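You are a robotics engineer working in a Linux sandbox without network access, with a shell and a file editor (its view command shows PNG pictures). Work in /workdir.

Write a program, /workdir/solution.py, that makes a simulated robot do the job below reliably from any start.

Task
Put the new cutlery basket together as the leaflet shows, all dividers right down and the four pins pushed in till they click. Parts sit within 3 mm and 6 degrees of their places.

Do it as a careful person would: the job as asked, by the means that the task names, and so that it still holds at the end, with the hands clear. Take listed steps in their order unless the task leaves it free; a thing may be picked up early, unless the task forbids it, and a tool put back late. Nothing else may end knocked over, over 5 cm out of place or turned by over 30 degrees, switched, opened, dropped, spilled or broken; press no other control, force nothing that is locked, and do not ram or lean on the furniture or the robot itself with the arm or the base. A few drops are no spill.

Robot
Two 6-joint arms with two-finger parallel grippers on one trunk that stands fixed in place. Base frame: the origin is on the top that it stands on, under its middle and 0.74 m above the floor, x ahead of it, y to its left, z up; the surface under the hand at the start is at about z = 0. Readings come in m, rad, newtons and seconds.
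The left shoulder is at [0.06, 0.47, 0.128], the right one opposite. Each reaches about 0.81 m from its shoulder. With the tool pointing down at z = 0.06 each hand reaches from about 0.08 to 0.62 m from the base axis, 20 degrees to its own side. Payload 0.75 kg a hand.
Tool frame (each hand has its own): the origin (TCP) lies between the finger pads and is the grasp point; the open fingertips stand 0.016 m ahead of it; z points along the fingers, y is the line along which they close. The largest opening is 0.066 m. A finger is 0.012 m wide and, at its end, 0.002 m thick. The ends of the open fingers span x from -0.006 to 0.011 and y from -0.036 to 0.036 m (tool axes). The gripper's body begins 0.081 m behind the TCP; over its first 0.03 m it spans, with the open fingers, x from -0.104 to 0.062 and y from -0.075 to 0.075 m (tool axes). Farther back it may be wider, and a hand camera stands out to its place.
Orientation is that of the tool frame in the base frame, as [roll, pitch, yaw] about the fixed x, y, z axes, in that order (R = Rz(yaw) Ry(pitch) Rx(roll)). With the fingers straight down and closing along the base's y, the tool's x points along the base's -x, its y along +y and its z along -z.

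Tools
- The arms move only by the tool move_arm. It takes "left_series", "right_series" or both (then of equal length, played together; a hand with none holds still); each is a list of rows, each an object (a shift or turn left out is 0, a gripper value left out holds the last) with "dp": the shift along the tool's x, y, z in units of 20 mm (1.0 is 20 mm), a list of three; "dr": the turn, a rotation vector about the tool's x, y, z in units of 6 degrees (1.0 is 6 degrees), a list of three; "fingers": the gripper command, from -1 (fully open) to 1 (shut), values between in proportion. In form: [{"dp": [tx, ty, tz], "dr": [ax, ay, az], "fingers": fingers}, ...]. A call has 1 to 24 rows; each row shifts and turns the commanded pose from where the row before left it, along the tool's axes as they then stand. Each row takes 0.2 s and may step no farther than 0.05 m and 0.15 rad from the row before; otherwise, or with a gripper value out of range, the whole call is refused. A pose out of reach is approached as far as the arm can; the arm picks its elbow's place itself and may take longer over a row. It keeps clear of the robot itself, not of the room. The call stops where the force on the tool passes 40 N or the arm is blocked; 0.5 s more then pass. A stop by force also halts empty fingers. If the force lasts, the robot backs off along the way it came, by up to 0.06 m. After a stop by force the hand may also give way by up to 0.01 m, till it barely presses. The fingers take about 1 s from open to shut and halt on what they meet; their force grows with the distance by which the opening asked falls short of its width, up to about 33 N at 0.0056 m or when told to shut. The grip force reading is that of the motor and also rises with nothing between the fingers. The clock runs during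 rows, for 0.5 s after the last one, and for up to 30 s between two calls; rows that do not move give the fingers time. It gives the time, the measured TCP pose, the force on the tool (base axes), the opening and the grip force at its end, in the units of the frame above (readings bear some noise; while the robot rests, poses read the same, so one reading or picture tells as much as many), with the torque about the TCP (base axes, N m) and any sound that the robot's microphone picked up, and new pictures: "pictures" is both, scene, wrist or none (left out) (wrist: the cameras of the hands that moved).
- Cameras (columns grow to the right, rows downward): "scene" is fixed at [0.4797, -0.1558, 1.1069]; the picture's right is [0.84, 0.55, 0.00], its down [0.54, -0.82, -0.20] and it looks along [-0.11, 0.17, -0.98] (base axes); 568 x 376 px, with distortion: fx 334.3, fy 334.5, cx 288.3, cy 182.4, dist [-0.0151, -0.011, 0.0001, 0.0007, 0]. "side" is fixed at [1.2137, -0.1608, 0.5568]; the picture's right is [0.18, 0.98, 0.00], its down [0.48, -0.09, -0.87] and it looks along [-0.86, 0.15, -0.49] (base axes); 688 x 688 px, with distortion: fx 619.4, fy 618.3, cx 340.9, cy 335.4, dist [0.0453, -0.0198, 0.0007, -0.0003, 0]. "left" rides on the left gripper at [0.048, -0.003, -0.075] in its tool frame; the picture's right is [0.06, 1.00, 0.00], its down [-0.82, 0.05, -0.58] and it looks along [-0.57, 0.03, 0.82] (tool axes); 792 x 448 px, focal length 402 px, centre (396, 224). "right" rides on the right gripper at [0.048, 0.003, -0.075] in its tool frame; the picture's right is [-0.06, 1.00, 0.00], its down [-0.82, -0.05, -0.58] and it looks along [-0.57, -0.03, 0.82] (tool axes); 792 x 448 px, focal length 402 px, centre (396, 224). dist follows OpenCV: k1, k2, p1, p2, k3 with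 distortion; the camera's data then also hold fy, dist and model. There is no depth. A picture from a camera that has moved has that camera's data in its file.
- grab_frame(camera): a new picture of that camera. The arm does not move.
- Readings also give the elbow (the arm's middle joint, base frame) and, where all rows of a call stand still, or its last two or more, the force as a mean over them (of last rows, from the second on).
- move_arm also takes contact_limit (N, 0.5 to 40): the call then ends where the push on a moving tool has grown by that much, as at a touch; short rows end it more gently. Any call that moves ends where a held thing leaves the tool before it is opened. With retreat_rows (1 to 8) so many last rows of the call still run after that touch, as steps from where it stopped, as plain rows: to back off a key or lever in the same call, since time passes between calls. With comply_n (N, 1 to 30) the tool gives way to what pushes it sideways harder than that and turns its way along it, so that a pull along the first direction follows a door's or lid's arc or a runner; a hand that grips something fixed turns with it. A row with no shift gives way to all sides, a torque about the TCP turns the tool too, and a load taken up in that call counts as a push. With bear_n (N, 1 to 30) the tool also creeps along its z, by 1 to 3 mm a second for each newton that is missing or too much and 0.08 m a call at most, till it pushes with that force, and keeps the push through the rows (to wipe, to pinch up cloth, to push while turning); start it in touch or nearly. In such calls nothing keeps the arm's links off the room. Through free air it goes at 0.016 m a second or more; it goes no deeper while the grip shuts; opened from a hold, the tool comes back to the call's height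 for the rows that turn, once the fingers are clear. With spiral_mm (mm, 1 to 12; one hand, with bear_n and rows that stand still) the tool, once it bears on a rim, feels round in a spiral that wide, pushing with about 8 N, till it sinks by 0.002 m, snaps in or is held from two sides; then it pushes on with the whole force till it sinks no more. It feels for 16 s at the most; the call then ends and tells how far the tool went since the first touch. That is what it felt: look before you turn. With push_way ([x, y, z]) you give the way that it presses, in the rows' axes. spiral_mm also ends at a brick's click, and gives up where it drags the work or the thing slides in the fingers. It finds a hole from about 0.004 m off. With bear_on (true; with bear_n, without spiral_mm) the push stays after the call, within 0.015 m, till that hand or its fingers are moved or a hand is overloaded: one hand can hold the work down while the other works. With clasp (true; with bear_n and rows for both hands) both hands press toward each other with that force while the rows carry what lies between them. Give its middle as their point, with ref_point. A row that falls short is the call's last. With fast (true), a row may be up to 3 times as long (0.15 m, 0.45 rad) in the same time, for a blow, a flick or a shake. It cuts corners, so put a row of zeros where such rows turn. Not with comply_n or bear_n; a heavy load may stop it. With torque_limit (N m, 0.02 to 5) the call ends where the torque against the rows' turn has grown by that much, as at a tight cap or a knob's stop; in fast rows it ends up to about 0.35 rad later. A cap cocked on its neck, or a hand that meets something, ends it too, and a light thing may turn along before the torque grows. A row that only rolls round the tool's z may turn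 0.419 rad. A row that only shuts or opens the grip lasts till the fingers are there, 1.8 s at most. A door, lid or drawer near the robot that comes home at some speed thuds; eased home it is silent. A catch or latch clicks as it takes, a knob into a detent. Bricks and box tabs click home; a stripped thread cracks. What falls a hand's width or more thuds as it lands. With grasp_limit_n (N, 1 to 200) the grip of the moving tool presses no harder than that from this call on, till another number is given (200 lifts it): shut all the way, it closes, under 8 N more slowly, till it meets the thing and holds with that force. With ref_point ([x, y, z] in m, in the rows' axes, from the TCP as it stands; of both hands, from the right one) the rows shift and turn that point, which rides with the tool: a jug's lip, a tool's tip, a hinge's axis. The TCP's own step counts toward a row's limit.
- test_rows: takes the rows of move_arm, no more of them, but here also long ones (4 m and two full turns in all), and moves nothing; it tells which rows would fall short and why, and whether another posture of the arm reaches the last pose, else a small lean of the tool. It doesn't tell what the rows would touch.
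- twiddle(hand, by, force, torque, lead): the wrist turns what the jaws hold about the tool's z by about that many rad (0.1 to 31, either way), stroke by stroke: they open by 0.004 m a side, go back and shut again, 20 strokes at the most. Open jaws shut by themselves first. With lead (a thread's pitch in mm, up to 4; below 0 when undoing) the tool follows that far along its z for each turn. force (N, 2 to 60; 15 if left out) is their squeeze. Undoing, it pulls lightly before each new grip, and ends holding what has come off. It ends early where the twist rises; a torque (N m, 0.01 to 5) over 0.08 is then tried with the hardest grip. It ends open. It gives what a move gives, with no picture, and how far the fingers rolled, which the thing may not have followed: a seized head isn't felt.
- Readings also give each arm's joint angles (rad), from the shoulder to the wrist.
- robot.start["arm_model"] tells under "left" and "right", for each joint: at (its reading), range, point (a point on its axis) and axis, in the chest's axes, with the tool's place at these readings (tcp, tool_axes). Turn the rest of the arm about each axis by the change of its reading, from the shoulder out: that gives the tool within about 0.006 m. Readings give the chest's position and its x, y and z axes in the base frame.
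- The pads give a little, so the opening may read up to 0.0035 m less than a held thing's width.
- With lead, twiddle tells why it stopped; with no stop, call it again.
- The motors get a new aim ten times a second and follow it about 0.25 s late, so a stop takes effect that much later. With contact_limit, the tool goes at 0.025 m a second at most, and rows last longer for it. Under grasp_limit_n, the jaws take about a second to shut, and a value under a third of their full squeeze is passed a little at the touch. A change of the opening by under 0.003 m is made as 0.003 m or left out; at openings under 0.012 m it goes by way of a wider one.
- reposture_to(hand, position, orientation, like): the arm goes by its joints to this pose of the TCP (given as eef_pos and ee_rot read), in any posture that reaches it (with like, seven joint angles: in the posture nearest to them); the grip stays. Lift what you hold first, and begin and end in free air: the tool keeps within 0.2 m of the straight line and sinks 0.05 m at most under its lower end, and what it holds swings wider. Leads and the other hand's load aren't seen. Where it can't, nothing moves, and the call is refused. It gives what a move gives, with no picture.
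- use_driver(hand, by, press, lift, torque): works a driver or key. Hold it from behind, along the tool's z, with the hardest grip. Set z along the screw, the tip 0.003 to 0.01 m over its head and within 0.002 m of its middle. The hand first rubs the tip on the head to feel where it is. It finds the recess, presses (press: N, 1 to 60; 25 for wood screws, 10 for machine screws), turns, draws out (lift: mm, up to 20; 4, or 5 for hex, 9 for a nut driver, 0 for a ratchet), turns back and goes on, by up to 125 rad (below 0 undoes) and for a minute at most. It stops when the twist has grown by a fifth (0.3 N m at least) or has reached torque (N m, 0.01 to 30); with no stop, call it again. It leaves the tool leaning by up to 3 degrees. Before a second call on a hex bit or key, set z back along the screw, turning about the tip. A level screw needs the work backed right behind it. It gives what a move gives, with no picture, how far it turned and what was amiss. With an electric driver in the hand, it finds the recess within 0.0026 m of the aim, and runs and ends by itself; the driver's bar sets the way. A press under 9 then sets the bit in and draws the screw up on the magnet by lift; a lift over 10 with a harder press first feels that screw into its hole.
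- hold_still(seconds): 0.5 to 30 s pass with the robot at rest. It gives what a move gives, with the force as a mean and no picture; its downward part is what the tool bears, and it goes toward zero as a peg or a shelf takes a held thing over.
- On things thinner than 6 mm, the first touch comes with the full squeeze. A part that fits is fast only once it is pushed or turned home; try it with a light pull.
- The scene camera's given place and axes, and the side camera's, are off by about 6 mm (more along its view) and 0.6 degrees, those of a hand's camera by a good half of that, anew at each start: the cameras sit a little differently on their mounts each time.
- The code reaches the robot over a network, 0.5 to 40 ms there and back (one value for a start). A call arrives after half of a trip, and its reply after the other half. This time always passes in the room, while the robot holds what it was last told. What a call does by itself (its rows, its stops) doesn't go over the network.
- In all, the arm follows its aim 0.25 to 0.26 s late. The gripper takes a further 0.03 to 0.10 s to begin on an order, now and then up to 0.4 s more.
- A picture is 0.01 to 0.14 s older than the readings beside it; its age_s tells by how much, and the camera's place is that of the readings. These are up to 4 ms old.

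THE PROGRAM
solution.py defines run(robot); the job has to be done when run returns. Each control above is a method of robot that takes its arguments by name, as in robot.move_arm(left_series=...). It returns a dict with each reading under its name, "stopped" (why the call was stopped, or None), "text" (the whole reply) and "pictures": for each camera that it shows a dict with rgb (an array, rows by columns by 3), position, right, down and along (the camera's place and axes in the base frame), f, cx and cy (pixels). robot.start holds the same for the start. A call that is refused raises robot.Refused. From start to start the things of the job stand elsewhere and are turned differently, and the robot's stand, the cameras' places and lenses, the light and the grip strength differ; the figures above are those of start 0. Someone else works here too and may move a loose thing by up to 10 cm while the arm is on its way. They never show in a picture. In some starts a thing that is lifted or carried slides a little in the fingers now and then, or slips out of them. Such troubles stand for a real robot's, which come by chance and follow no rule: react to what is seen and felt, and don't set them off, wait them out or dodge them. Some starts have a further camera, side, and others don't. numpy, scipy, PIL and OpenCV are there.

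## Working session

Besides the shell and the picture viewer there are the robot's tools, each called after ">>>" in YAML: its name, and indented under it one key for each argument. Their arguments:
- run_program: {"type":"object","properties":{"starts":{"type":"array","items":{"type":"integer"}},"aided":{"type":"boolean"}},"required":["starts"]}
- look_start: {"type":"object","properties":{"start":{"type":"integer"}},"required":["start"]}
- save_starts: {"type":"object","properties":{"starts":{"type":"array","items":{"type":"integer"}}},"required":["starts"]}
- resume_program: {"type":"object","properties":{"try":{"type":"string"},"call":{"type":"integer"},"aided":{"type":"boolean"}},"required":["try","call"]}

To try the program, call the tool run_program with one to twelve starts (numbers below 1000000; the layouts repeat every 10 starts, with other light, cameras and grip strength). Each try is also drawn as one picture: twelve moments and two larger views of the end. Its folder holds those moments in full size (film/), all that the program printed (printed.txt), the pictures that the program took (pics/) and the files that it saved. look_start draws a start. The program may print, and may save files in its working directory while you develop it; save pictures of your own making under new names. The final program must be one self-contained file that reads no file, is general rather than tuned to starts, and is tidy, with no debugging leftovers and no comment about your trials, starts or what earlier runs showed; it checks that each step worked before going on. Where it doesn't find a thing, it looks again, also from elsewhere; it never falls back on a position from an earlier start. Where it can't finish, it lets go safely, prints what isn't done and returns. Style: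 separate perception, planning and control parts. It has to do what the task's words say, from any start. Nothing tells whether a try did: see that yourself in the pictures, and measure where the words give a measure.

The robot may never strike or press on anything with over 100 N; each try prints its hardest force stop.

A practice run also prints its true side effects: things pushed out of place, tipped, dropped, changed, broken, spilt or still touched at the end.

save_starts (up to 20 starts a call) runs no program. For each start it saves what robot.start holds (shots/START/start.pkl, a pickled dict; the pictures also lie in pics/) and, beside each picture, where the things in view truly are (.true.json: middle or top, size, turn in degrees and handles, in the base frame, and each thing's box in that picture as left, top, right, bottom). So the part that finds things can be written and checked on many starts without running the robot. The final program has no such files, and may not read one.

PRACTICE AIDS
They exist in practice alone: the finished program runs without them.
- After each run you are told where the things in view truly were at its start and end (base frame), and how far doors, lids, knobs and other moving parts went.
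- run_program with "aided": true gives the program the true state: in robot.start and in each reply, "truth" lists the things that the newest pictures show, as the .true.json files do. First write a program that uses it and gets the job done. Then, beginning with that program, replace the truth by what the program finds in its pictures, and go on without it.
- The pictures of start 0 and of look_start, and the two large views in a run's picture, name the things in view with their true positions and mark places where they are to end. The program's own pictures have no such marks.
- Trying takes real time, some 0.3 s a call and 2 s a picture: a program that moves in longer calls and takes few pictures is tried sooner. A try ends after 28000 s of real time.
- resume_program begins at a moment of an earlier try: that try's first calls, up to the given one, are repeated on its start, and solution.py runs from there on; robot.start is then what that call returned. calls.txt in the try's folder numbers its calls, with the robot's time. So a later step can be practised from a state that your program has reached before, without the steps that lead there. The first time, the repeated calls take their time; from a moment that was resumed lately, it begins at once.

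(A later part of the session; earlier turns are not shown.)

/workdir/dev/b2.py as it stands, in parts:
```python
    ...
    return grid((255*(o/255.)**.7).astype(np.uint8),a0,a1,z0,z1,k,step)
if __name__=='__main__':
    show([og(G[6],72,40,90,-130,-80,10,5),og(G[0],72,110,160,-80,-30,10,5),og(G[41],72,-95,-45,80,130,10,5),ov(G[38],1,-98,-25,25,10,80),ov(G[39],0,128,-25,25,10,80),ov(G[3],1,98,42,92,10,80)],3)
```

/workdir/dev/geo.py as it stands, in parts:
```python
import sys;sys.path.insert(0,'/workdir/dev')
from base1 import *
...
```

View /tmp/m.png

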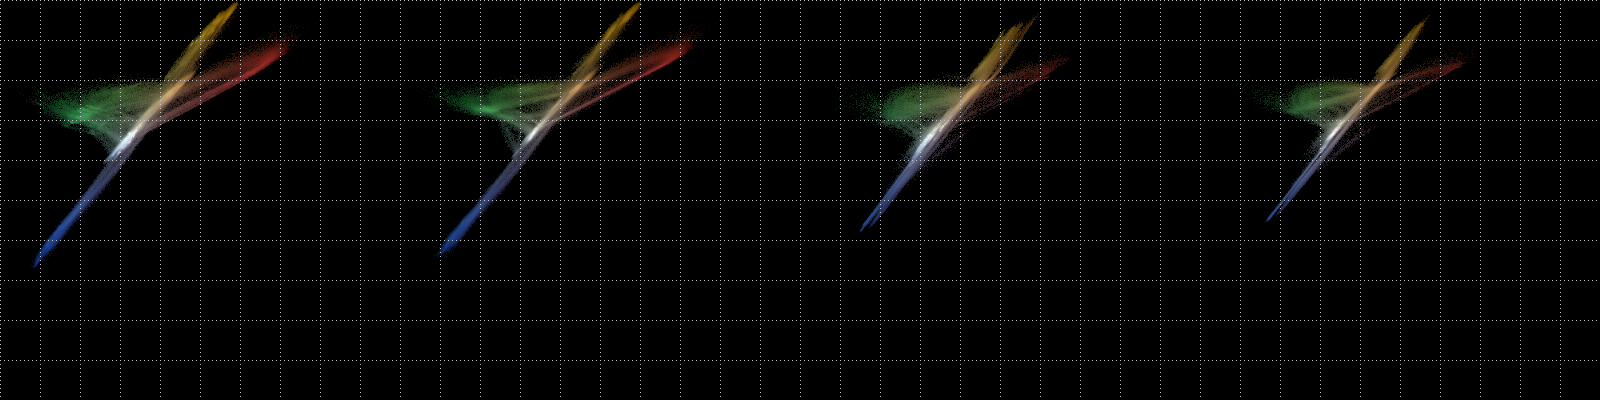

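```bash
mkdir -p /workdir/dev/src && cd /workdir/dev/src && cat > 00_head.py <<'E'
"""Puts the cutlery basket together: long dividers, short dividers, corner posts, rim, locking pins.

Lengths are in mm and angles in rad; poses are 4 x 4 matrices in the robot's base frame.
The file has five parts: models, perception, planning, control and the job itself.
"""
import itertools

import cv2
import numpy as np
from scipy.spatial import cKDTree
from scipy.spatial.transform import Rotation

HANDS = ("left", "right")
OTHER = {"left": "right", "right": "left"}
DEG = np.pi / 180
X, Y, Z = np.eye(3)


class Trouble(Exception):
    """A step could not be done."""


def rot(turn):
    return cv2.Rodrigues(np.asarray(turn, float))[0]


def pose(shift=(0, 0, 0), turn=(0, 0, 0)):
    """A pose from a shift and a rotation vector or matrix."""
    out = np.eye(4)
    out[:3, :3] = turn if np.ndim(turn) == 2 else rot(turn)
    out[:3, 3] = shift
    return out


def log(frame):
    """The shift and the rotation vector of a pose."""
    return np.r_[frame[:3, 3], Rotation.from_matrix(frame[:3, :3]).as_rotvec()]


def inv(frame):
    return pose(-frame[:3, 3] @ frame[:3, :3], frame[:3, :3].T)


def carry(frame, points):
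    return np.asarray(points, float) @ frame[:3, :3].T + frame[:3, 3]


def raised(frame, height):
    return pose(height * Z) @ frame


def adjoint(frame):
    """Maps a small motion (shift, turn) in a frame's own axes to its parent's."""
    out = np.zeros((6, 6))
    out[:3, :3] = out[3:, 3:] = frame[:3, :3]
    out[:3, 3:] = np.cross(frame[:3, 3], frame[:3, :3].T).T
    return out


def unit(vectors):
    return vectors / (np.linalg.norm(vectors, axis=-1, keepdims=True) + 1e-12)


def ramp(values, zero, one):
    return np.clip((values - zero) / (one - zero), 0, 1)


def heading(vector):
    return np.arctan2(vector[1], vector[0])


def wrap(angle):
    return (angle + np.pi) % (2 * np.pi) - np.pi
E
cat > 10_models.py <<'E'
# ======================================================================================
# Models: the parts of the kit and the robot's arms
# ======================================================================================

def box(x, y, z):
    """A solid from three (low, high) spans: middle, half sizes and a flag for round."""
    spans = np.array([x, y, z], float)
    return np.r_[spans.mean(1), np.ptp(spans, axis=1) / 2, 0]


def cylinder(x, y, radius, z):
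    return np.array([x, y, np.mean(z), radius, radius, np.ptp(z) / 2, 1])


def distances(local, solids):
    """Signed distances of points (solid, point, xyz), each in its solid's own frame."""
    half, is_round = solids[:, None, 3:6], solids[:, None, 6] > 0
    over = np.abs(local) - half
    over[..., 0] = np.where(is_round, np.hypot(local[..., 0], local[..., 1]) - half[..., 0], over[..., 0])
    over[..., 1] = np.where(is_round, -1e3, over[..., 1])
    return np.linalg.norm(np.maximum(over, 0), axis=-1) + np.minimum(over.max(-1), 0)


class Shape:
    """A rigid thing made of boxes and upright cylinders, with sample points along its edges."""

    def __init__(self, name, colour, solids, spacing):
        self.name, self.colour, self.solids = name, colour, np.array(solids)
        self.half = (np.abs(self.solids[:, :3]) + self.solids[:, 3:6]).max(0)
        self.is_round = bool(self.solids[:, 6].all())
        samples = np.concatenate([self._edge_samples(solid, spacing) for solid in self.solids])
        for face in (2, 3):
            beside = samples[:, 0] + 0.3 * samples[:, face]
            samples = samples[distances(beside - self.solids[:, None, :3], self.solids).min(0) > 0.1]
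        self.points, self.tangents, self.face_a, self.face_b = samples.transpose(1, 0, 2)

    @staticmethod
    def _edge_samples(solid, spacing):
        """Rows of point, tangent and the normals of the two faces that meet there."""
        if solid[6]:
            angles = np.arange(40) * np.pi / 20
            corners = np.c_[np.cos(angles), np.sin(angles), 0 * angles] * solid[3] * 1.001
        else:
            corners = np.array([[1, 1, 0], [-1, 1, 0], [-1, -1, 0], [1, -1, 0]]) * solid[3:6]
        sides = np.roll(corners, -1, axis=0) - corners
        normals = unit(np.cross(sides, Z))
        up = solid[5] * Z
        rows = []
        for k, corner in enumerate(corners + solid[:3]):
            for start, span, face_a, face_b in ((corner + up, sides[k], Z, normals[k]),
                                                (corner - up, sides[k], -Z, normals[k]),
                                                (corner - up, 2 * up, normals[k - 1], normals[k])):
                count = max(1, round(np.linalg.norm(span) / (spacing if face_a[2] else min(spacing, 2.5))))
                rows += [(start + span * (i + 0.5) / count, unit(span), face_a, face_b) for i in range(count)]
        return np.array(rows)


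def divider(name, colour, half_length, cuts, cut_side):
    """A plate 4 mm thick and 50 mm high with half-height cuts in its upper (1) or lower (-1) edge."""
    ends = [-half_length, *[cut + side for cut in cuts for side in (-2.5, 2.5)], half_length]
    teeth = [box(ends[i:i + 2], (-2, 2), (0, 25 * cut_side)) for i in range(0, len(ends), 2)]
    return Shape(name, colour, [box((-half_length, half_length), (-2, 2), (0, -25 * cut_side)), *teeth], 4)


def frame_solids(thickness, radius, z):
    """Four straight sides joined by four round corners, as the basket and its rim have."""
    x, y, t = *CORNERS[0], thickness / 2
    return ([box((-x, x), (s * y - t, s * y + t), z) for s in (-1, 1)]
            + [box((s * x - t, s * x + t), (-y, y), z) for s in (-1, 1)]
            + [cylinder(*corner, radius, z) for corner in CORNERS])


# The basket's own frame lies under its middle, with x along its long sides.
CORNERS = np.array([(135, 105), (-135, 105), (-135, -105), (135, -105)], float)
LONG_SLOTS, SHORT_SLOTS = (-51.5, 0, 51.5), (-66.5, 0, 66.5)
BOARD_TOP, FLOOR_TOP, WALL_TOP = 12, 5, 60
HOLE_PITCH = np.array([11.9, 11.85])
FLOOR_HOLES = np.array([(*(HOLE_PITCH * (i, j + 0.5)), FLOOR_TOP) for i in range(-10, 11) for j in range(-8, 8)])

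BASKET = Shape("basket", "grey", frame_solids(4, 13.4, (0, WALL_TOP))
               + [box((-135, 135), (-105, 105), (0, FLOOR_TOP))], 4)
LONG = divider("long divider", "blue", 132, SHORT_SLOTS, 1)
SHORT = divider("short divider", "yellow", 102, LONG_SLOTS, -1)
POST = Shape("post", "grey", [cylinder(0, 0, 9, (-25, 25))], 1.5)
RIM = Shape("rim", "green", frame_solids(6, 13.5, (-10, 10)), 5)
PIN = Shape("pin", "red", [cylinder(0, 0, 10, (28, 44)), cylinder(0, 0, 4, (-44, 28))], 1.5)


class Linkage:
    """The six joints of one arm: waist, shoulder, elbow, forearm roll, wrist pitch, wrist roll."""
    JOINTS = [0, 1, 3, 4, 5, 6]
    CRANK, UPPER, FORE, HAND = 59.6, 300, 300, 199.8

    def __init__(self, start, hand):
        model = start["arm_model"][hand]
        self.sense = np.sign(model["axis"][0][2])
        self.shoulder = 1000 * (np.array(start["chest position"]) + model["point"][1])
        self.limits = np.array(model["range"])[self.JOINTS]
        self.axes = [self.sense * Z, Y, Y, self.sense * Z, Y, self.sense * Z]
        self.links = np.array([0 * Z, (self.CRANK, 0, self.UPPER), 0 * Z, self.FORE * Z, 0 * Z, self.HAND * Z])

    def forward(self, q):
        """The tool's pose, and a point and the axis of each joint."""
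        turn, place, points, axes = np.eye(3), self.shoulder, [], []
        for angle, axis, link in zip(q, self.axes, self.links):
            points.append(place)
            axes.append(turn @ axis)
            turn = turn @ rot(angle * axis)
            place = place + turn @ link
        return pose(place, turn), np.array(points), np.array(axes)

    def jacobian(self, q, about):
        """How each joint shifts and turns a point that rides with the tool."""
        _, points, axes = self.forward(q)
        return np.vstack([np.cross(axes, about - points).T, axes.T])

    def inverse(self, tool):
        """The joint angles for a pose of the tool, elbow up, or None if it is out of reach."""
        wrist = tool[:3, 3] - self.HAND * tool[:3, 2] - self.shoulder
        upper, crank = np.hypot(self.CRANK, self.UPPER), np.arctan2(self.CRANK, self.UPPER)
        cosine = (wrist @ wrist - upper ** 2 - self.FORE ** 2) / (2 * upper * self.FORE)
        if abs(cosine) >= 1:
            return None
        bend, waist = np.arccos(cosine), heading(wrist)
        shoulder = (np.arctan2(np.hypot(*wrist[:2]), wrist[2]) - crank
                    - np.arctan2(self.FORE * np.sin(bend), upper + self.FORE * cosine))
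        rest = (rot(waist * Z) @ rot((shoulder + bend + crank) * Y)).T @ tool[:3, :3]
        roll, pitch, spin = heading(rest[:2, 2]), np.arccos(np.clip(rest[2, 2], -1, 1)), heading(rest[2] * (-1, 1, 0))
        return np.array([waist * self.sense, shoulder, bend + crank, roll * self.sense, pitch, spin * self.sense])

    def weight_torques(self, q):
        """The torque (N m) that the arm's own weight puts on each joint."""
        tool, points, axes = self.forward(q)
        torques = np.zeros(6)
        for middle, mass, joints in (((points[1] + points[2]) / 2, 0.8, 2), ((points[2] + points[4]) / 2, 0.7, 3),
                                     (0.6 * points[4] + 0.4 * tool[:3, 3], 0.9, 6)):
            lever = (middle - points[:joints]) / 1000
            torques[:joints] += 9.81 * mass * (lever[:, 0] * axes[:joints, 1] - lever[:, 1] * axes[:joints, 0])
        return torques


FINGERTIP = 16


def finger_corners(gap, side):
    """The corners of cross-sections through one finger, in the tool's frame."""
    depths = np.array([17.5, 0, -20, -40, -60, -81])
    back, front, thick = (np.interp(-depths, (-17.5, 40, 81), values)
                          for values in ((-4.5, -13.5, -20), (6, 18, 26), (2, 26, 43)))
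    return np.array([(x, side * (gap / 2 + y), z) for z, b, f, t in zip(depths, back, front, thick)
                     for x in (b, f) for y in (0, t)])


GRIPPER_BODY = np.array(list(itertools.product((-104, 62), (-75, 75), (-81, -125))), float)
E
cat > 20_belief.py <<'E'
# ======================================================================================
# Perception: what the cameras show, and a filter that holds where everything is
# ======================================================================================

class Part:
    """One thing of the kit. Its parent is None (it stands by itself), a hand or the basket."""

    def __init__(self, shape):
        self.shape, self.parent = shape, None


class Belief:
    """A Kalman filter over the poses of the parts and the errors of both arms and their cameras."""
    PLAY = np.array([1.5, 1.5, 1.5, 2.5, 2.0, 2.5]) * 1e-3

    def __init__(self, start):
        self.links = {hand: Linkage(start, hand) for hand in HANDS}
        self.values, self.slots, self.cov = {}, {}, np.zeros((0, 0))
        self.parts, self.q, self.gap, self.mount = [], {}, {}, {}
        for hand in HANDS:
            self._add((hand, "offset"), np.zeros(6), [0.015, 0.025, 0.025, 0.06, 0.06, 0.06])
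            self._add((hand, "give"), np.zeros(6), [0.003] * 6)
            self._add((hand, "lash"), np.zeros(6), [0.005] * 6)
            self._add((hand, "play"), np.zeros(6), self.PLAY)
            self._add((hand, "eye"), np.eye(4), [2.5] * 3 + [0.006] * 3)
            self.mount[hand] = inv(read_tool(start, hand)) @ read_camera(start["pictures"][hand])
        self.read(start)

    def _add(self, key, value, sigma):
        size = len(self.cov)
        self.values[key], self.slots[key] = value, slice(size, size + 6)
        self.cov = np.pad(self.cov, (0, 6))
        self.cov[size:, size:] = np.diag(np.square(sigma))

    def add_part(self, shape, frame, sigma):
        part = Part(shape)
        self._add(part, frame, sigma)
        self.parts.append(part)
        return part

    def read(self, reply):
        """Takes over new readings. The play of a joint that has moved is unknown again."""
        for hand in HANDS:
            q = self.links[hand].inverse(read_tool(reply, hand))
            if q is None:
                q = np.array(reply[hand + "_joint angles"])[Linkage.JOINTS]
            travel = np.maximum(np.abs(q - self.q.get(hand, q)) - 0.0008, 0)
            keep, slot = np.exp(-travel / 0.02), self.slots[hand, "play"]
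            self.values[hand, "play"] = self.values[hand, "play"] * keep
            self.cov[slot] *= keep[:, None]
            self.cov[:, slot] *= keep
            self.cov[slot, slot] += np.diag(self.PLAY ** 2 * (1 - keep ** 2) + 0.0002 ** 2 * (travel.max() > 0))
            slot = self.slots[hand, "offset"]
            self.cov[slot, slot] += np.diag(0.001 ** 2 * travel)
            self.q[hand], self.gap[hand] = q, 1000 * reply[hand + "_finger_gap"]

    def joint_errors(self, hand, q):
        """How far the joints truly stand from a reading, and how that depends on the filter's state."""
        load = self.links[hand].weight_torques(q)
        factors = {"offset": np.ones(6), "give": load, "lash": np.tanh(load / 0.1), "play": np.ones(6)}
        return sum(self.values[hand, name] * factor for name, factor in factors.items()), factors

    def locate(self, what):
        """The pose of a part, a hand's tool or a (hand, "eye"), and its derivative by the state."""
        slope = np.zeros((6, len(self.cov)))
        if what is None:
            return np.eye(4), slope
        if what in HANDS:
            errors, factors = self.joint_errors(what, self.q[what])
            twists = self.links[what].jacobian(self.q[what] + errors, np.zeros(3))
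            for name, factor in factors.items():
                slope[:, self.slots[what, name]] = twists * factor
            return self.links[what].forward(self.q[what] + errors)[0], slope
        if isinstance(what, Part):
            frame, slope = self.locate(what.parent)
        else:
            frame, slope = self.locate(what[0])
            frame = frame @ self.mount[what[0]]
        frame = frame @ self.values[what]
        slope[:, self.slots[what]] += adjoint(frame)
        return frame, slope

    def pose(self, what):
        return self.locate(what)[0]

    def relative(self, what, reference):
        """The pose of one thing in the frame of another, and its derivative in its own axes."""
        (frame, slope), (base, base_slope) = self.locate(what), self.locate(reference)
        return inv(base) @ frame, adjoint(inv(frame)) @ (slope - base_slope)

    def doubt(self, what, reference):
        slope = self.relative(what, reference)[1]
        return slope @ self.cov @ slope.T

    def shifted(self, values, change):
        return {key: value @ pose(*change[self.slots[key]].reshape(2, 3)) if value.ndim == 2
                else value + change[self.slots[key]] for key, value in values.items()}

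    def update(self, what, reference, measure, rounds):
        """Iterated update from evidence on a relative pose; tells whether the evidence was taken.

        measure(round, pose, prior mean, prior covariance) gives the information matrix and vector
        on a small motion of that pose, or None to leave everything as it was.
        """
        prior, change = self.values, np.zeros(len(self.cov))
        for number in range(rounds):
            frame, slope = self.relative(what, reference)
            spread = self.cov @ slope.T
            evidence = measure(number, frame, -slope @ change, slope @ spread)
            if evidence is None:
                self.values = prior
                return False
            matrix, vector = evidence
            gain = spread @ np.linalg.inv(np.eye(6) + matrix @ slope @ spread)
            change = gain @ (vector + matrix @ slope @ change)
            self.values = self.shifted(prior, change)
        self.cov = self.cov - gain @ matrix @ spread.T
        self.cov = (self.cov + self.cov.T) / 2
        return True

    def constrain(self, what, reference, frame, sigma):
        """Takes as evidence that a relative pose is as given, within sigma along and about its own axes."""
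        matrix = np.diag(1 / np.square(sigma))
        self.update(what, reference, lambda _, now, *prior: (matrix, matrix @ log(inv(now) @ frame)), 2)

    def loosen(self, part, sigma, about=(0, 0, 0)):
        """Allows that a part has shifted, and turned about a point in its own frame."""
        spread = adjoint(pose(about)) * sigma
        self.cov[self.slots[part], self.slots[part]] += spread @ spread.T

    def attach(self, part, parent):
        """From now on the part moves with this parent."""
        self.values[part], slope = self.relative(part, parent)
        part.parent = parent
        self.cov[self.slots[part]] = slope @ self.cov
        self.cov[:, self.slots[part]] = self.cov @ slope.T

    def reset(self, part, parent, frame, sigma):
        """Forgets where a part was and puts it at a pose in its parent's frame."""
        slot = self.slots[part]
        self.values[part], part.parent = frame, parent
        self.cov[slot] = self.cov[:, slot] = 0
        self.cov[slot, slot] = np.diag(np.square(sigma))


def read_tool(reply, hand):
    turn = Rotation.from_euler("xyz", reply[hand + "_ee_rot"]).as_matrix()
    return pose(1000 * np.array(reply[hand + "_eef_pos"]), turn)


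def read_camera(picture):
    axes = np.array([picture["right"], picture["down"], picture["along"]]).T
    return pose(1000 * np.array(picture["position"]), Rotation.from_matrix(axes).as_matrix())


class Solids:
    """The solids of some parts at given poses, for casting rays and measuring distances."""

    def __init__(self, placed):
        self.owners = [part for part, _ in placed]
        self.solids = np.concatenate([part.shape.solids for part, _ in placed])
        self.owner = np.concatenate([[k] * len(part.shape.solids) for k, part in enumerate(self.owners)])
        self.turns = np.array([frame[:3, :3] for _, frame in placed])[self.owner]
        self.middles = np.concatenate([carry(frame, part.shape.solids[:, :3]) for part, frame in placed])

    def distances(self, points):
        return distances((points - self.middles[:, None]) @ self.turns, self.solids)

    def cast(self, origin, rays):
        """How far each ray goes (in its own lengths) and the number of the part that it meets, or -1."""
        start = (origin - self.middles[:, None]) @ self.turns
        way = rays @ self.turns + 1e-9
        half, is_round = self.solids[:, None, 3:6], self.solids[:, 6] > 0
        enter, leave = (-np.sign(way) * half - start) / way, (np.sign(way) * half - start) / way
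        flat_start, flat_way = start[is_round, :, :2], way[is_round, :, :2]
        square = (flat_way ** 2).sum(-1)
        nearest = -(flat_start * flat_way).sum(-1) / square
        chord = nearest ** 2 - ((flat_start ** 2).sum(-1) - half[is_round, :, 0] ** 2) / square
        chord = np.sign(chord) * np.sqrt(np.abs(chord))
        enter[is_round, :, 0], leave[is_round, :, 0] = nearest - chord, nearest + chord
        enter, leave = enter.max(-1), leave.min(-1)
        enter[(enter > leave) | (enter < 0)] = np.inf
        length = enter.min(0)
        return length, np.where(np.isfinite(length), self.owner[enter.argmin(0)], -1)
E
cat > 22_view.py <<'E'
def colour_share(rgb, colour):
    """How well white-balanced pixels fit a colour, from 0 to 1."""
    total = rgb.sum(-1) + 6
    red, green, blue = np.moveaxis((rgb + 2) / total[..., None], -1, 0)
    if colour == "blue":
        share = ramp(blue - red, 0.17, 0.29)
    elif colour == "yellow":
        share = ramp(blue, 0.16, 0.10) * ramp(green, 0.30, 0.34)
    elif colour == "green":
        share = ramp(green - np.maximum(red, blue), 0.04, 0.14)
    elif colour == "red":
        share = ramp(red - green, 0.24, 0.36)
    elif colour == "wood":
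        share = ramp(red - blue, 0.10, 0.17) * ramp(red - green, 0.30, 0.22) * ramp(red - green, 0, 0.04)
    else:
        share = ramp(np.abs(red - blue), 0.17, 0.10) * ramp(np.abs(green - 1 / 3), 0.07, 0.04) * ramp(total, 90, 140)
    return share * ramp(total, 35, 60)


class View:
    """One picture, white-balanced, with its camera's pose and a mask of what the robot's arms hide."""

    def __init__(self, picture, hand=None):
        self.hand, self.frame = hand, read_camera(picture)
        self.focus, self.centre = picture["f"], np.array([picture["cx"], picture["cy"]])
        rgb = np.asarray(picture["rgb"], np.float32)
        if picture.get("dist") is not None:
            lens, plain = ([[self.focus, 0, self.centre[0]], [0, fy, self.centre[1]], [0, 0, 1]]
                           for fy in (picture.get("fy", self.focus), self.focus))
            rgb = cv2.undistort(rgb, np.array(lens), np.array(picture["dist"], float), None, np.array(plain))
        pixels = rgb[::4, ::4].reshape(-1, 3)
        neutral = pixels[(np.ptp(pixels, axis=1) < 0.25 * pixels.max(1)) & (pixels.max(1) > 45)]
        if len(neutral) > 200:
            rgb = rgb / np.median(neutral / neutral.mean(1, keepdims=True), axis=0)
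        self.rgb = cv2.GaussianBlur(rgb.astype(np.float32), (0, 0), 0.6)
        self.free = np.ones(rgb.shape[:2], np.uint8)
        self._spots = None

    def pixels(self, points):
        """Where points in the camera's frame lie in the picture."""
        return points[..., :2] / np.maximum(points[..., 2:], 1) * self.focus + self.centre

    def rays(self, pixels):
        return np.concatenate([(pixels - self.centre) / self.focus, np.ones(pixels.shape[:-1] + (1,))], axis=-1)

    @staticmethod
    def sample(image, pixels):
        pixels = np.clip(pixels, -10, 5000).astype(np.float32)
        if pixels.ndim == 2:
            return View.sample(image, pixels[:, None])[:, 0]
        return cv2.remap(image, pixels[..., 0], pixels[..., 1], cv2.INTER_LINEAR)

    def shows(self, points):
        """Whether points in the camera's frame lie in the picture, clear of the arms."""
        return (points[..., 2] > 20) & (self.sample(self.free, self.pixels(points)) > 0)

    def hide(self, points):
        """Masks the convex hull of points in the camera's frame."""
        front, behind = points[points[:, 2] >= 8], points[points[:, 2] < 8]
        if len(front) < 3:
            return
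        share = (front[:, None, 2:] - 8) / (front[:, None, 2:] - behind[:, 2:])
        cut = (front[:, None] + share * (behind - front[:, None])).reshape(-1, 3)
        hull = cv2.convexHull(np.round(self.pixels(np.vstack([front, cut]))).astype(np.int32))
        cv2.fillConvexPoly(self.free, hull, 0)

    def mask_arms(self, belief):
        to_camera = inv(self.frame)
        self.free[:] = 1
        for hand in HANDS:
            tool = to_camera @ belief.pose(hand)
            for side in (-1, 1):
                self.hide(carry(tool, finger_corners(belief.gap[hand], side)))
            if hand != self.hand:
                self.hide(carry(tool, GRIPPER_BODY))
                joints = carry(to_camera, belief.links[hand].forward(belief.q[hand])[1])
                cube = 35 * np.array(list(itertools.product((-1, 1), repeat=3)))
                for a, b in ((joints[1], joints[2]), (joints[2], joints[4]), (joints[4], carry(tool, -110 * Z))):
                    self.hide(np.vstack([a + cube, b + cube]))
        self.free = cv2.erode(self.free, np.ones((7, 7), np.uint8), borderValue=0)

    def spots(self):
        """The middles of small dark spots, such as the holes in the basket's floor."""
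        if self._spots is None:
            grey = self.rgb.mean(2)
            around = cv2.GaussianBlur(cv2.morphologyEx(grey, cv2.MORPH_CLOSE, np.ones((27, 27), np.uint8)), (0, 0), 2)
            dark = (grey < 0.62 * around) & (around > 30)
            _, _, stats, middles = cv2.connectedComponentsWithStats(dark.astype(np.uint8), connectivity=4)
            width, height, area = stats[:, 2:5].T
            self._spots = middles[(area > 6) & (np.maximum(width, height) < 36) & (area > 0.42 * width * height)]
        return self._spots


CHOICES = 4


class Clues:
    """Measurements along lines in a picture: for each line a few places where its feature may lie.

    slopes: how a small motion of the part shifts the feature along the line (px);
    offsets, weights: the candidate places and their strengths; is_edge: an outline, not a hole.
    """

    def __init__(self, slopes, offsets, weights, is_edge):
        self.slopes, self.offsets, self.weights, self.is_edge = slopes, offsets, weights, is_edge

    @staticmethod
    def join(*clues):
        return Clues(*(np.concatenate([getattr(c, name) for c in clues])
                       for name in ("slopes", "offsets", "weights", "is_edge")))

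    def agreement(self, motion, sigma):
        """For each line and candidate, how well it agrees with one or many motions of the part."""
        misses = self.offsets - (motion @ self.slopes.T)[..., None]
        return self.weights * np.exp(-0.5 * (misses / sigma) ** 2)

    def consensus(self, mean, cov, rng, tries=96):
        """The motion that most lines agree on: random walks through the lines, each narrowing the prior."""
        usable = np.flatnonzero(self.weights.max(1) > 0.2)
        if len(usable) == 0:
            return mean
        motions, covs, each = np.tile(mean, (tries, 1)), np.tile(cov, (tries, 1, 1)), np.arange(tries)
        for _ in range(20):
            line = rng.choice(usable, tries)
            spread = np.einsum("hab,hb->ha", covs, self.slopes[line])
            variance = (spread * self.slopes[line]).sum(1) + 0.5
            misses = self.offsets[line] - (motions * self.slopes[line]).sum(1)[:, None]
            odds = self.weights[line] * np.exp(-0.5 * misses ** 2 / variance[:, None])
            choice = (odds * rng.random(odds.shape)).argmax(1)
            gain = spread / variance[:, None] * (odds[each, choice] > 0.01)[:, None]
            motions += gain * misses[each, choice][:, None]
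            covs -= gain[:, :, None] * spread[:, None]
        surprise = np.einsum("ha,ab,hb->h", motions - mean, np.linalg.pinv(cov, 1e-12), motions - mean)
        score = self.agreement(motions, 1.0).max(2).mean(1) * min(len(self.slopes), 80) - 0.3 * surprise
        return motions[score.argmax()]

    def evidence(self, motion, mean, cov):
        """Refines a motion; gives the information matrix and vector, and each line's agreement."""
        lines = np.arange(len(self.slopes))
        for sigma in (1.5, 1.1, 0.8, 0.8):
            agreement = self.agreement(motion, sigma)
            choice = agreement.argmax(1)
            weight, offset = agreement[lines, choice], self.offsets[lines, choice]
            for group, noise, most in ((self.is_edge, 0.5, 30), (~self.is_edge, 0.3, 40)):
                weight[group] /= noise ** 2 * max(1, weight[group].sum() / most)
            slopes = np.c_[self.slopes, self.is_edge]
            matrix, vector = slopes.T @ (slopes * weight[:, None]), slopes.T @ (weight * offset)
            # All outlines of a part may lie a little too far in or out together.
            common = matrix[:6, 6] / (matrix[6, 6] + 1 / 0.4 ** 2)
            matrix, vector = matrix[:6, :6] - np.outer(common, matrix[6, :6]), vector[:6] - common * vector[6]
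            motion = mean + cov @ np.linalg.solve(np.eye(6) + matrix @ cov, vector - matrix @ mean)
        return matrix, vector, self.agreement(motion, 1.2).max(1)


def line_slopes(view, frame, points, normals):
    """How far a small motion of a part shifts its points along lines in the picture."""
    seen = carry(frame, points)
    push = np.c_[normals, -(normals * seen[:, :2]).sum(1) / seen[:, 2]] * (view.focus / seen[:, 2:]) @ frame[:3, :3]
    return np.c_[push, np.cross(points, push)]


def outline(view, part, frame, scene):
    """The points on a part's outline that should show, with their pixels and outward directions.

    frame is the part's pose in the camera's frame, scene all solids in that frame.
    """
    shape = part.shape
    to_eye = unit(inv(frame)[:3, 3] - shape.points)
    facing_a, facing_b = (to_eye * shape.face_a).sum(1), (to_eye * shape.face_b).sum(1)
    chosen = facing_a * facing_b < 0
    outward = shape.face_a + shape.face_b
    if shape is BASKET:
        on_top = (shape.face_a[:, 2] > 0.5) & (shape.points[:, 2] > WALL_TOP - 1)
        chosen = on_top | (chosen & (np.abs(shape.tangents[:, 2]) > 0.5) & (shape.points[:, 2] > WALL_TOP / 2))
        outward = np.where(on_top[:, None], shape.face_b, outward)
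    chosen &= view.shows(carry(frame, shape.points))
    points = shape.points[chosen]
    if not len(points):
        return points, np.zeros((0, 2)), np.zeros((0, 2))
    seen = carry(frame, points)
    pixels = view.pixels(seen)
    along = view.pixels(carry(frame, points + shape.tangents[chosen])) - pixels
    normals = unit(along[:, ::-1] * (1, -1))
    normals *= np.sign(((view.pixels(carry(frame, points + outward[chosen])) - pixels) * normals).sum(1))[:, None]
    depth, owner = scene.cast(np.zeros(3), view.rays(np.vstack([pixels + step * normals for step in (-2.5, 3)])))
    (depth_in, depth_out), (owner_in, owner_out) = depth.reshape(2, -1), owner.reshape(2, -1)
    colours = np.array([other.shape.colour for other in scene.owners] + [""])
    good = (owner_in == scene.owners.index(part)) & (depth_in > seen[:, 2] - 12)
    good &= np.linalg.norm(along, axis=1) > 0.35 * view.focus / seen[:, 2]
    good &= depth_out > seen[:, 2] - (0.5 if shape is BASKET else 0)
    if shape.colour != "grey":
        good &= colours[owner_out] != shape.colour
    return points[good], pixels[good], normals[good]


def edge_clues(view, part, frame, scene, cov):
    """Looks for a part's outline on either side of where it is expected."""
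    points, pixels, normals = outline(view, part, frame, scene)
    if not len(points):
        return Clues(np.zeros((0, 6)), np.zeros((0, CHOICES)), np.zeros((0, CHOICES)), np.zeros(0, bool))
    slopes = line_slopes(view, frame, points, normals)
    reach = np.minimum(3 + 3 * np.sqrt(np.einsum("na,ab,nb->n", slopes, cov, slopes)), 60)
    steps = np.arange(-np.ceil(reach.max()) - 3, np.ceil(reach.max()) + 3.1, 0.5)
    path = pixels[:, None] + steps[:, None] * normals[:, None]
    profile, free = view.sample(view.rgb, path), view.sample(view.free, path)
    change = np.linalg.norm(profile[:, 7:-3] - profile[:, 3:-7], axis=2)
    before, peak, after = change[:, :-2], change[:, 1:-1], change[:, 2:]
    inner, outer, steps = profile[:, 2:-10], profile[:, 10:-2], steps[6:-6]
    inside, outside = (colour_share(side, part.shape.colour) for side in (inner, outer))
    if part.shape.colour == "grey":
        outside = outside * np.where(inner.sum(2) > outer.sum(2), 0, 0.6)
    weights = inside * (1 - outside) * ramp(peak / (inner.sum(2) + 30), 0.012, 0.05)
    weights *= (peak >= before) & (peak > after) & (np.abs(steps) < reach[:, None]) & (free[:, 6:-6] > 0)
    weights *= peak >= 0.6 * cv2.dilate(peak, np.ones((1, 9), np.uint8))
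    offsets = steps + 0.25 * np.clip((before - after) / (before - 2 * peak + after - 1e-6), -2, 2)
    best = np.argsort(-weights * np.sqrt(peak), axis=1)[:, :CHOICES]
    return Clues(slopes, np.take_along_axis(offsets, best, 1), np.take_along_axis(weights, best, 1),
                 np.ones(len(points), bool))


def open_holes(view, frame, scene):
    """The holes of the basket's floor that should show whole, and large enough to be found."""
    seen = carry(frame, FLOOR_HOLES)
    size = (view.focus * 5 / np.maximum(seen[:, 2], 1)) ** 2 * np.abs(unit(seen) @ frame[:3, 2])
    holes = FLOOR_HOLES[view.shows(seen) & (size > 14)]
    if not len(holes):
        return holes
    corners = carry(frame, holes[:, None] + 3.5 * np.array([X + Y, X - Y, Y - X, -X - Y]))
    clear = scene.cast(np.zeros(3), corners.reshape(-1, 3))[0].reshape(-1, 4) > 0.995
    return holes[(clear & view.shows(corners)).all(1)]


def hole_clues(view, frame, scene):
    """Pairs the holes in the basket's floor with the nearest dark spots."""
    holes, spots = open_holes(view, frame, scene), view.spots()
    if len(spots) < CHOICES or not len(holes):
        holes, offsets = holes[:0], np.zeros((0, CHOICES, 2))
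    else:
        pixels = view.pixels(carry(frame, holes))
        offsets = spots[cKDTree(spots).query(pixels, CHOICES)[1]] - pixels[:, None]
    weights = np.linalg.norm(offsets, axis=2)
    weights = ramp(weights, 2 * weights[:, :1] + 6, weights[:, :1] + 2)
    return Clues.join(*(Clues(line_slopes(view, frame, holes, np.tile(normal, (len(holes), 1))), offsets @ normal,
                              weights, np.zeros(len(holes), bool)) for normal in np.eye(2)))


def hole_pattern(view, frame):
    """Grows the grid of floor holes from a seed; gives their pixels and places, true up to whole pitches."""
    spots = view.spots()
    if len(spots) < 30:
        return None
    eye = inv(frame)
    rays = view.rays(spots) @ eye[:3, :3].T
    cells = (eye[:3, 3] + rays * (FLOOR_TOP - eye[2, 3]) / rays[:, 2:])[:, :2] / HOLE_PITCH
    tree = cKDTree(cells)
    neighbours = sum(tree.query(cells + step)[0] < 0.3 for step in itertools.product((-1, 0, 1), repeat=2))
    best = None
    for seed in np.argsort(-neighbours + 0.01 * np.linalg.norm(cells, axis=1))[:6]:
        grid = cells - cells[seed]
        for radius, slack in ((1.5, 0.3), (2.5, 0.3), (4, 0.15), (6, 0.15), (9, 0.15), (14, 0.15), (22, 0.1), (22, 0.08)):
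            whole = np.round(grid)
            member = (np.linalg.norm(grid - whole, axis=1) < slack) & (np.abs(whole).max(1) < radius)
            mapping = cv2.findHomography(spots[member], whole[member])[0] if member.sum() >= 6 else None
            if mapping is None:
                break
            grid = cv2.perspectiveTransform(spots[None], mapping)[0]
        else:
            if member.sum() >= 30 and (best is None or member.sum() > len(best[0])):
                places = (whole[member] + np.round(cells[seed] - (0, 0.5)) + (0, 0.5)) * HOLE_PITCH
                best = spots[member], np.c_[places, np.full(len(places), FLOOR_TOP)]
    return best
E
cat > 24_tracker.py <<'E'
class Tracker:
    """Fits the known parts into the hand cameras' pictures and feeds the result to the filter."""

    def __init__(self, belief):
        self.belief = belief
        self.rng = np.random.default_rng(0)

    def scene(self, view):
        to_camera = inv(self.belief.pose((view.hand, "eye")))
        return Solids([(part, to_camera @ self.belief.pose(part)) for part in self.belief.parts])

    def clues(self, view, part, frame, scene, cov):
        edges = edge_clues(view, part, frame, scene, cov)
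        return Clues.join(edges, hole_clues(view, frame, scene)) if part.shape is BASKET else edges

    def refresh(self, view):
        view.frame = self.belief.pose((view.hand, "eye"))
        view.mask_arms(self.belief)

    def fit(self, view, part, start=None):
        """Updates the filter from one part in one picture.

        Gives the share of the expected features that were found, or None if too little of the part shows.
        """
        found = [None]

        def measure(number, frame, mean, cov):
            if start is not None and number < 3:
                matrix = np.diag([1e2] * 3 + [1e6] * 3)
                return matrix, matrix @ log(inv(frame) @ start)
            wide = number == 0
            clues = self.clues(view, part, frame, self.scene(view), cov if wide else 0 * cov)
            if len(clues.slopes) < 14:
                return None
            motion = clues.consensus(mean, cov, self.rng) if wide else np.zeros(6)
            matrix, vector, agreement = clues.evidence(motion, mean, cov)
            found[0] = agreement.mean()
            return (matrix, vector) if agreement.sum() > 8 and found[0] > (0.15 if wide else 0.4) else None

        self.belief.update(part, (view.hand, "eye"), measure, 3 if start is None else 5)
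        return found[0]

    def lock_on(self, view, basket):
        """Finds the basket in a picture whose camera is known only roughly; tells whether that is certain."""
        self.refresh(view)
        frame = self.belief.relative(basket, (view.hand, "eye"))[0]
        pattern = hole_pattern(view, frame)
        if pattern is None:
            return False
        pixels, places = pattern
        for _ in range(6):
            slopes = np.vstack([line_slopes(view, frame, places, np.tile(normal, (len(places), 1)))
                                for normal in np.eye(2)])
            misses = (pixels - view.pixels(carry(frame, places))).T.ravel()
            frame = frame @ pose(*np.linalg.lstsq(slopes, misses, rcond=None)[0].reshape(2, 3))
        ranking = []
        for step in itertools.product(range(-4, 5), repeat=2):
            shift = np.r_[step * HOLE_PITCH, 0]
            strays = (np.abs(places - shift)[:, :2] > (133, 103)).any(1).sum()
            if strays < 0.05 * len(places):
                trial = frame @ pose(shift)
                clues = self.clues(view, basket, trial, Solids([(basket, trial)]), np.zeros((6, 6)))
                agreement = clues.agreement(np.zeros(6), 1.2).max(1)
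                score = (agreement[clues.is_edge] - 0.4).sum() + (agreement[~clues.is_edge] - 0.7).sum() - strays
                ranking.append((score, step, trial))
        ranking.sort(key=lambda entry: -entry[0])
        self.note("lock", [(round(s), st) for s, st, _ in ranking[:3]])  # DEV
        if not ranking or ranking[0][0] < 20 or (len(ranking) > 1 and ranking[0][0] < ranking[1][0] + 20):
            return False
        return (self.fit(view, basket, ranking[0][2]) or 0) > 0.4

    def note(self, *words):  # DEV
        print(*words)  # DEV
E
cd /workdir; cat > dev/build.py <<'E'
import glob,sys,re,os
D=os.path.dirname(os.path.abspath(__file__))
def source(dev=True):
    out=[]
    for f in sorted(glob.glob(D+'/src/*.py')):
        if 'dev' in os.path.basename(f) and not dev: continue
        s=open(f).read().strip('\n')
        if not dev:
            s='\n'.join(l for l in s.split('\n') if not l.rstrip().endswith('# DEV')).strip('\n')
            s=re.sub(r'\n\n\n+(?= )','\n\n',s);s=re.sub(r'\n{4,}','\n\n\n',s)
        out.append(s)
    return '\n\n\n'.join(out)+'\n'
if __name__=='__main__':
    open(D+'/../solution.py','w').write(source('final' not in sys.argv)+''.join('\n\n'+open(a).read() for a in sys.argv[1:] if a.endswith('.py')))
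E
cat > dev/lib.py <<'E'
import sys,pickle,time;sys.path.insert(0,'/workdir/dev')
import build
open('/tmp/sol_dev.py','w').write(build.source());sys.path.insert(0,'/tmp')
from sol_dev import *
import sol_dev
np.set_printoptions(precision=2,suppress=True,linewidth=180)
BF=pose((350,-46,12),135*DEG*Z)   # true basket frame
def Bp(x,y,z,yaw=0): return BF@pose((x,y,z-12),yaw*DEG*Z)
def toB(T): l=log(inv(BF)@T);return np.r_[l[:3]+[0,0,12],l[3:]/DEG]
def show(ims,cols=1,k=1,f='/tmp/m.png'):
    ims=[cv2.resize(np.clip(i,0,255).astype(np.uint8),None,fx=k,fy=k,interpolation=cv2.INTER_AREA if k<1 else cv2.INTER_CUBIC) for i in ims]
    H=max(i.shape[0] for i in ims);W=max(i.shape[1] for i in ims)
    out=np.zeros((H*((len(ims)+cols-1)//cols),W*cols,3),np.uint8)
    for n,i in enumerate(ims): out[n//cols*H:n//cols*H+i.shape[0],n%cols*W:n%cols*W+i.shape[1]]=i if i.ndim==3 else i[...,None]
    cv2.imwrite(f,out[...,::-1])
def overlay(tr,view,k=1,parts=None,gain=1.0):
    im=np.clip(view.rgb*gain,0,255).astype(np.uint8).copy()
    e=cv2.morphologyEx(view.free,cv2.MORPH_GRADIENT,np.ones((2,2),np.uint8))>0;im[e]=(90,90,255)
    if k!=1: im=cv2.resize(im,None,fx=k,fy=k,interpolation=cv2.INTER_CUBIC)
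    sc=tr.scene(view)
    for p in parts or tr.belief.parts:
        T=tr.belief.relative(p,(view.hand,'eye'))[0]
        pts,px,n=outline(view,p,T,sc)
        if not len(px): continue
        a=edge_clues(view,p,T,sc,np.zeros((6,6))).agreement(np.zeros(6),1.2).max(1)
        if p.shape is BASKET:
            h=open_holes(view,T,sc);c=hole_clues(view,T,sc)
            if len(c.slopes): px=np.vstack([px,view.pixels(carry(T,h))]);a=np.r_[a,c.agreement(np.zeros(6),1.2).max(1).reshape(2,-1).min(0)]
        for u,w in zip(px,a): cv2.circle(im,tuple((((u+.5)*k-.5)*8).astype(int)),8,(0,255,255) if w>.4 else (255,0,255),-1,cv2.LINE_AA,3)
    return im
def known(b,s=3):
    sg=[s,s,.3,.005,.005,.02]
    for x in (-190,-232,-274): b.add_part(LONG,Bp(x,-30,37,90),sg)
    for x in (-316,-358,-400): b.add_part(SHORT,Bp(x,-30,37,90),sg)
    for x,y in ((260,-78),(260,17),(336,-77),(336,18)): b.add_part(POST,Bp(x,y,37),sg)
    b.add_part(RIM,Bp(298,-30,22,90),sg)
    for x in (-90,-30,30,90): b.add_part(PIN,Bp(x,-165,56),[s,s,.5,.02,.02,.01])
E
cat > dev/t1.py <<'E'
from lib import *
L=pickle.load(open('/workdir/runs/003_start1/log.pkl','rb'));st=pickle.load(open('/workdir/shots/1/start.pkl','rb'))
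b=Belief(st);tr=Tracker(b)
bk=b.add_part(BASKET,BF@pose((9,-11,0),(0,0,.03)),[12,12,.5,.002,.002,.04]);known(b,6)
locked=set();ims=[];n=0
for h,qc,r in L:
    b.read(r)
    if not r.get('pictures') or h not in r['pictures']: continue
    t=time.time();v=View(r['pictures'][h],h);T0=b.pose((h,'eye'));R0=b.relative((h,'eye'),bk)[0];sd=np.sqrt(np.diag(b.doubt((h,'eye'),bk)))
    if h not in locked:
        if tr.lock_on(v,bk): locked.add(h)
        else: print(n,'no lock');n+=1;ims.append(v.rgb);continue
    tr.refresh(v);out=[]
    for p in b.parts:
        f=tr.fit(v,p)
        if f is not None: out.append('%s%d'%(p.shape.name[:2],min(9,f*10)))
    d=log(inv(R0)@b.relative((h,'eye'),bk)[0])
    print(n,h[0],'%.1fs'%(time.time()-t),d[:3].round(1),(d[3:]/DEG).round(2),'sd',sd[:3].round(1),' '.join(out));n+=1
    tr.refresh(v);ims.append(overlay(tr,v))
for p in b.parts: print(p.shape.name,toB(BF@b.relative(p,bk)[0]))
print(toB(b.pose(bk)))
for k,v in b.values.items():
    if isinstance(k,tuple): print(k,v*1000 if v.ndim==1 else log(v)*[1,1,1,1000,1000,1000],np.sqrt(np.diag(b.cov)[b.slots[k]])*(1000 if v.ndim==1 else 1))
pickle.dump(ims,open('/tmp/ims.pkl','wb'))
E
cd dev; python3 t1.py
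```

```text
lock [(337, (-2, 3)), (139, (-2, 4)), (136, (-1, 3))]
0 l 0.4s [12.  -3.5 -4.8] [1.39 4.1  3.36] sd [17.8 14.2 16. ] ba9 lo6 lo8 lo8 sh6 sh7 sh9 pi4 pi5 pi4 pi5
1 l 0.2s [-0.9  1.9 -1.6] [-0.05 -0.16 -0.05] sd [1.8 2.5 2.4] ba9 lo7 lo8 lo8 sh7 sh8 sh9 pi4 pi5
2 l 0.1s [ 0.1  0.4 -0.7] [-0.04  0.07 -0.04] sd [0.6 0.8 1. ] ba9 pi1
3 l 0.1s [ 6.  -1.2 -1.3] [ 0.21  0.07 -0.06] sd [2.6 2.3 1.8] ba8 po4 ri4
4 l 0.1s [-0.1 -0.2 -0. ] [-0.02  0.08  0.21] sd [0.5 0.5 0.5] ba8 po3 ri6 pi6 pi7
5 l 0.1s [ 0.1 -0.3 -0.1] [ 0.03  0.05 -0.26] sd [0.5 0.6 0.9] ba9 po7 po0 po8 ri5
6 l 0.1s [-0.1  0.4  0.9] [-0.02 -0.18  0.23] sd [0.8 0.8 0.8] ba9 pi0 pi3 pi4 pi3
7 l 0.1s [ 0.2 -1.  -0.1] [ 0.1   0.07 -0.18] sd [0.9 1.2 1.3] ba7 lo5 ri8 pi6 pi6
8 l 0.1s [ 0.1 -0.2  0. ] [-0.01  0.11  0.05] sd [0.8 0.8 1. ] ba9 po8 po9 po7 po8 ri6
9 l 0.1s [-0.4  0.3  0.2] [-0.1  -0.07  0.04] sd [0.8 0.7 0.6] ba9 pi6 pi6 pi6 pi5
10 l 0.2s [ 0.  -0.6 -0.8] [ 0.11 -0.14 -0.28] sd [0.4 1.1 0.7] ba9 lo8 sh4 pi7 pi6 pi5 pi5
11 l 0.1s [ 0.   0.2 -0.4] [-0.01 -0.09  0.03] sd [0.4 1.1 0.5] ba9 lo8 sh6 pi6 pi6 pi7
12 l 0.1s [0.4 0.1 0.5] [-0.13  0.02  0.02] sd [0.7 0.6 0.7] ba9 ri7 pi1 pi3 pi4 pi4
13 l 0.2s [ 0.4 -0.4  0.7] [0.13 0.02 0.06] sd [0.6 0.6 0.8] ba9 po8 po9 ri7 pi3 pi4 pi5 pi5
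14 l 0.1s [ 0.1 -0.1 -0.4] [ 0.06  0.11 -0.05] sd [0.3 0.7 0.5] ba8 po8 po9 ri5 pi0 pi0 pi3
15 l 0.1s [ 0.1  0.  -0.8] [ 0.08 -0.06  0.09] sd [0.6 0.7 0.6] ba9 ri7 pi2
16 l 0.1s [ 0.1 -0.6  0.1] [0.06 0.01 0.01] sd [0.8 0.8 0.6] ba6 po8 ri2
17 l 0.1s [-1.1 -0.7  0.2] [-0.11  0.33 -0.24] sd [0.7 0.8 0.5] ba6 po7 po8 po8 ri5
18 l 0.1s [-0.3 -0.2  0.1] [ 0.04 -0.04 -0.03] sd [0.6 0.7 0.7] ba7 po9 po9 po9 po9 ri5
19 l 0.1s [ 0.5 -0.3  0.1] [ 0.05 -0.04  0.18] sd [0.8 0.8 0.7] ba8 ri6
20 l 0.1s [ 0.5 -0.1  0.2] [-0.14  0.24 -0.07] sd [0.6 1.3 1. ] ba7
21 l 0.1s [ 0.3  0.4 -0.3] [-0.05  0.08  0.08] sd [0.6 1.1 0.7] ba7 lo9
22 l 0.2s [-0.8  0.5 -0.1] [0.06 0.1  0.14] sd [0.7 0.6 0.8] ba9 po9 ri5 pi0 pi3 pi4 pi4
23 l 0.1s [-0.1 -0.2  0. ] [ 0.05 -0.1  -0.01] sd [0.4 0.6 0.6] ba9 po9 po9 ri5 pi5
24 l 0.1s [-0.1 -0.  -0.1] [0.08 0.01 0.  ] sd [0.3 0.3 0.2] ba9 po7 po9 po9 ri5 pi5
25 l 0.1s [-0.1  0.   0. ] [0.05 0.03 0.  ] sd [0.2 0.2 0.2] po6 po7 po9 po9 ri5 pi5
26 l 0.1s [ 0.   0.1 -0. ] [ 0.02  0.   -0.  ] sd [0.2 0.2 0.2] po8 po8 po9 po9 ri3 pi5
27 l 0.1s [-0.2 -0.  -0.1] [-0.04 -0.04 -0.07] sd [0.3 0.2 0.2] po9 po9 po9 po9 ri5
28 l 0.1s [ 0.2 -0.2 -0.1] [-0.07 -0.02  0.03] sd [0.2 0.2 0.2] ba9 po9 po9 ri5 pi5
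lock [(219, (-1, 0)), (95, (-1, -1)), (93, (-1, -2))]
29 r 0.4s [3.4 1.  2. ] [1.27 0.89 1.11] sd [ 9.9  9.3 12.6] ba9 lo2 lo3 lo5 sh3 sh5 sh5 ri6 pi5
30 r 0.2s [-1.2  3.2 -2.8] [-0.11 -0.03 -0.04] sd [1.9 2.8 4. ] ba9 lo1 lo4 lo8 sh5 sh7 sh7
31 r 0.1s [ 0.5  0.9 -0.1] [ 0.23 -0.15 -0.01] sd [1.1 1.1 1. ] ba9 lo1 lo5 lo4 sh6 sh5
32 r 0.2s [-3.6 -2.9 -2.9] [0.34 0.03 0.12] sd [1.3 1.9 2. ] ba9 lo6 lo5 lo1 po8 po6 ri5 pi5 pi5 pi5 pi6
33 r 0.1s [ 0.7 -0.1 -0.3] [ 0.28  0.32 -0.08] sd [1.3 1.2 1.2] lo4 lo3 lo7 sh6 sh7 sh2
34 r 0.1s [-0.3 -1.  -1.2] [ 0.22 -0.11 -0.06] sd [1.  0.7 0.7] lo5 lo0 sh1 sh2 sh6 pi0
35 r 0.1s [-0.7 -0.2 -0.4] [ 0.04 -0.03 -0.07] sd [0.9 1.  0.8] sh1 sh6 sh7
36 r 0.2s [0.3 0.5 1.1] [-0.1  -0.07  0.09] sd [0.8 0.7 0.7] ba8 lo4 lo6 lo4 sh4 sh5 sh6 pi5
37 r 0.2s [0.9 2.4 1. ] [-0.17 -0.02 -0.17] sd [0.9 0.7 0.7] ba9 pi6 pi5 pi4 pi6
38 r 0.1s [0.4 1.  0.2] [-0.19 -0.02  0.04] sd [0.7 0.8 0.8] ba9 pi6 pi6 pi6
39 r 0.1s [-2.3 -0.7 -1.5] [ 0.1  -0.05 -0.  ] sd [0.7 0.7 0.9] ba9 po4
40 r 0.1s [ 0.7  0.5 -0.2] [-0.04  0.29 -0.11] sd [0.5 0.6 0.8] ba9
41 r 0.1s [ 0.4 -0.4  0.4] [0.01 0.01 0.1 ] sd [0.7 0.7 0.7] ba8 lo3 lo1 lo0
42 r 0.1s [-0.7 -0.   0.4] [ 0.11  0.03 -0.07] sd [0.4 0.4 0.5] ba8 lo7 lo9 lo8
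43 r 0.1s [-0.5  0.6  0.3] [-0.14 -0.08 -0.08] sd [0.7 1.1 0.6] ba7 lo4 lo4 lo8 pi3 pi3 pi1
44 r 0.1s [0.1 0.8 0.3] [-0.03 -0.07  0.07] sd [0.8 0.6 0.8] ba9 pi7 pi7 pi7 pi7
45 r 0.1s [ 0.2  0.1 -0.1] [ 0.04 -0.03  0.  ] sd [0.2 0.3 0.3] ba9 pi7 pi6 pi6
46 r 0.1s [ 0.  -0.1 -0.1] [ 0.07 -0.01  0.  ] sd [0.2 0.1 0.1] ba9 pi6
47 r 0.1s [-0.  0. -0.] [-0.01 -0.    0.01] sd [0.1 0.1 0. ] ba9 lo3
48 r 0.1s [ 0.2  0.2 -0.1] [-0.07  0.03  0.01] sd [0.1 0.2 0.2] ba9 lo4
49 r 0.2s [ 0.1 -0.  -0.2] [ 0.05 -0.03 -0.09] sd [0.2 0.3 0.3] ba9 pi7 pi7 pi6 pi7
basket [ 0.  0. 12.  0.  0. -0.]
long divider [-189.93  -30.04   37.16    0.14    0.25   89.99]
long divider [-231.76  -30.     36.79   -0.06    0.15   89.94]
long divider [-273.79  -29.98   36.51   -0.16   -0.09   89.97]
short divider [-315.77  -29.93   36.37   -0.06   -0.     89.93]
short divider [-357.87  -30.05   36.17   -0.08   -0.09   89.93]
short divider [-399.73  -30.07   36.2    -0.17    0.04   90.02]
post [259.97 -77.16  36.99   0.36   0.05   0.01]
post [260.4   17.42  37.39   0.38   0.09  -0.36]
post [336.14 -76.99  37.16   0.19   0.03  -1.03]
post [336.07  17.29  38.09   0.35   0.04  -0.67]
rim [297.82 -29.68  23.14  -0.06  -0.11  89.86]
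pin [ -90.1  -164.79   55.55    0.04    0.17   -0.06]
pin [ -30.09 -164.9    55.39   -0.06    0.22   -0.07]
pin [  29.9  -164.93   55.04   -0.05    0.24   -0.02]
pin [  89.88 -164.89   60.13    0.14    0.05    0.1 ]
[ 6.5   3.5  11.97  0.1   0.11  0.06]
('left', 'offset') [ 23.59  10.68  -3.68 -77.11  38.62   3.17] [1.19 5.24 7.7  1.57 1.42 6.13]
('left', 'give') [ 0.   -0.05 -0.62 -0.63  3.24  0.  ] [3.   0.28 1.66 2.86 2.69 3.  ]
('left', 'lash') [ 0.    0.42 -0.31  1.24 -0.95  0.  ] [5.   4.9  4.91 1.67 1.31 5.  ]
('left', 'play') [ 0.01 -0.    0.    0.    0.    0.  ] [1.69 1.65 1.67 2.61 2.14 2.61]
('left', 'eye') [ 0.95  0.21 -1.18  5.07  2.05  2.33] [0.29 0.16 0.21 0.   0.   0.  ]
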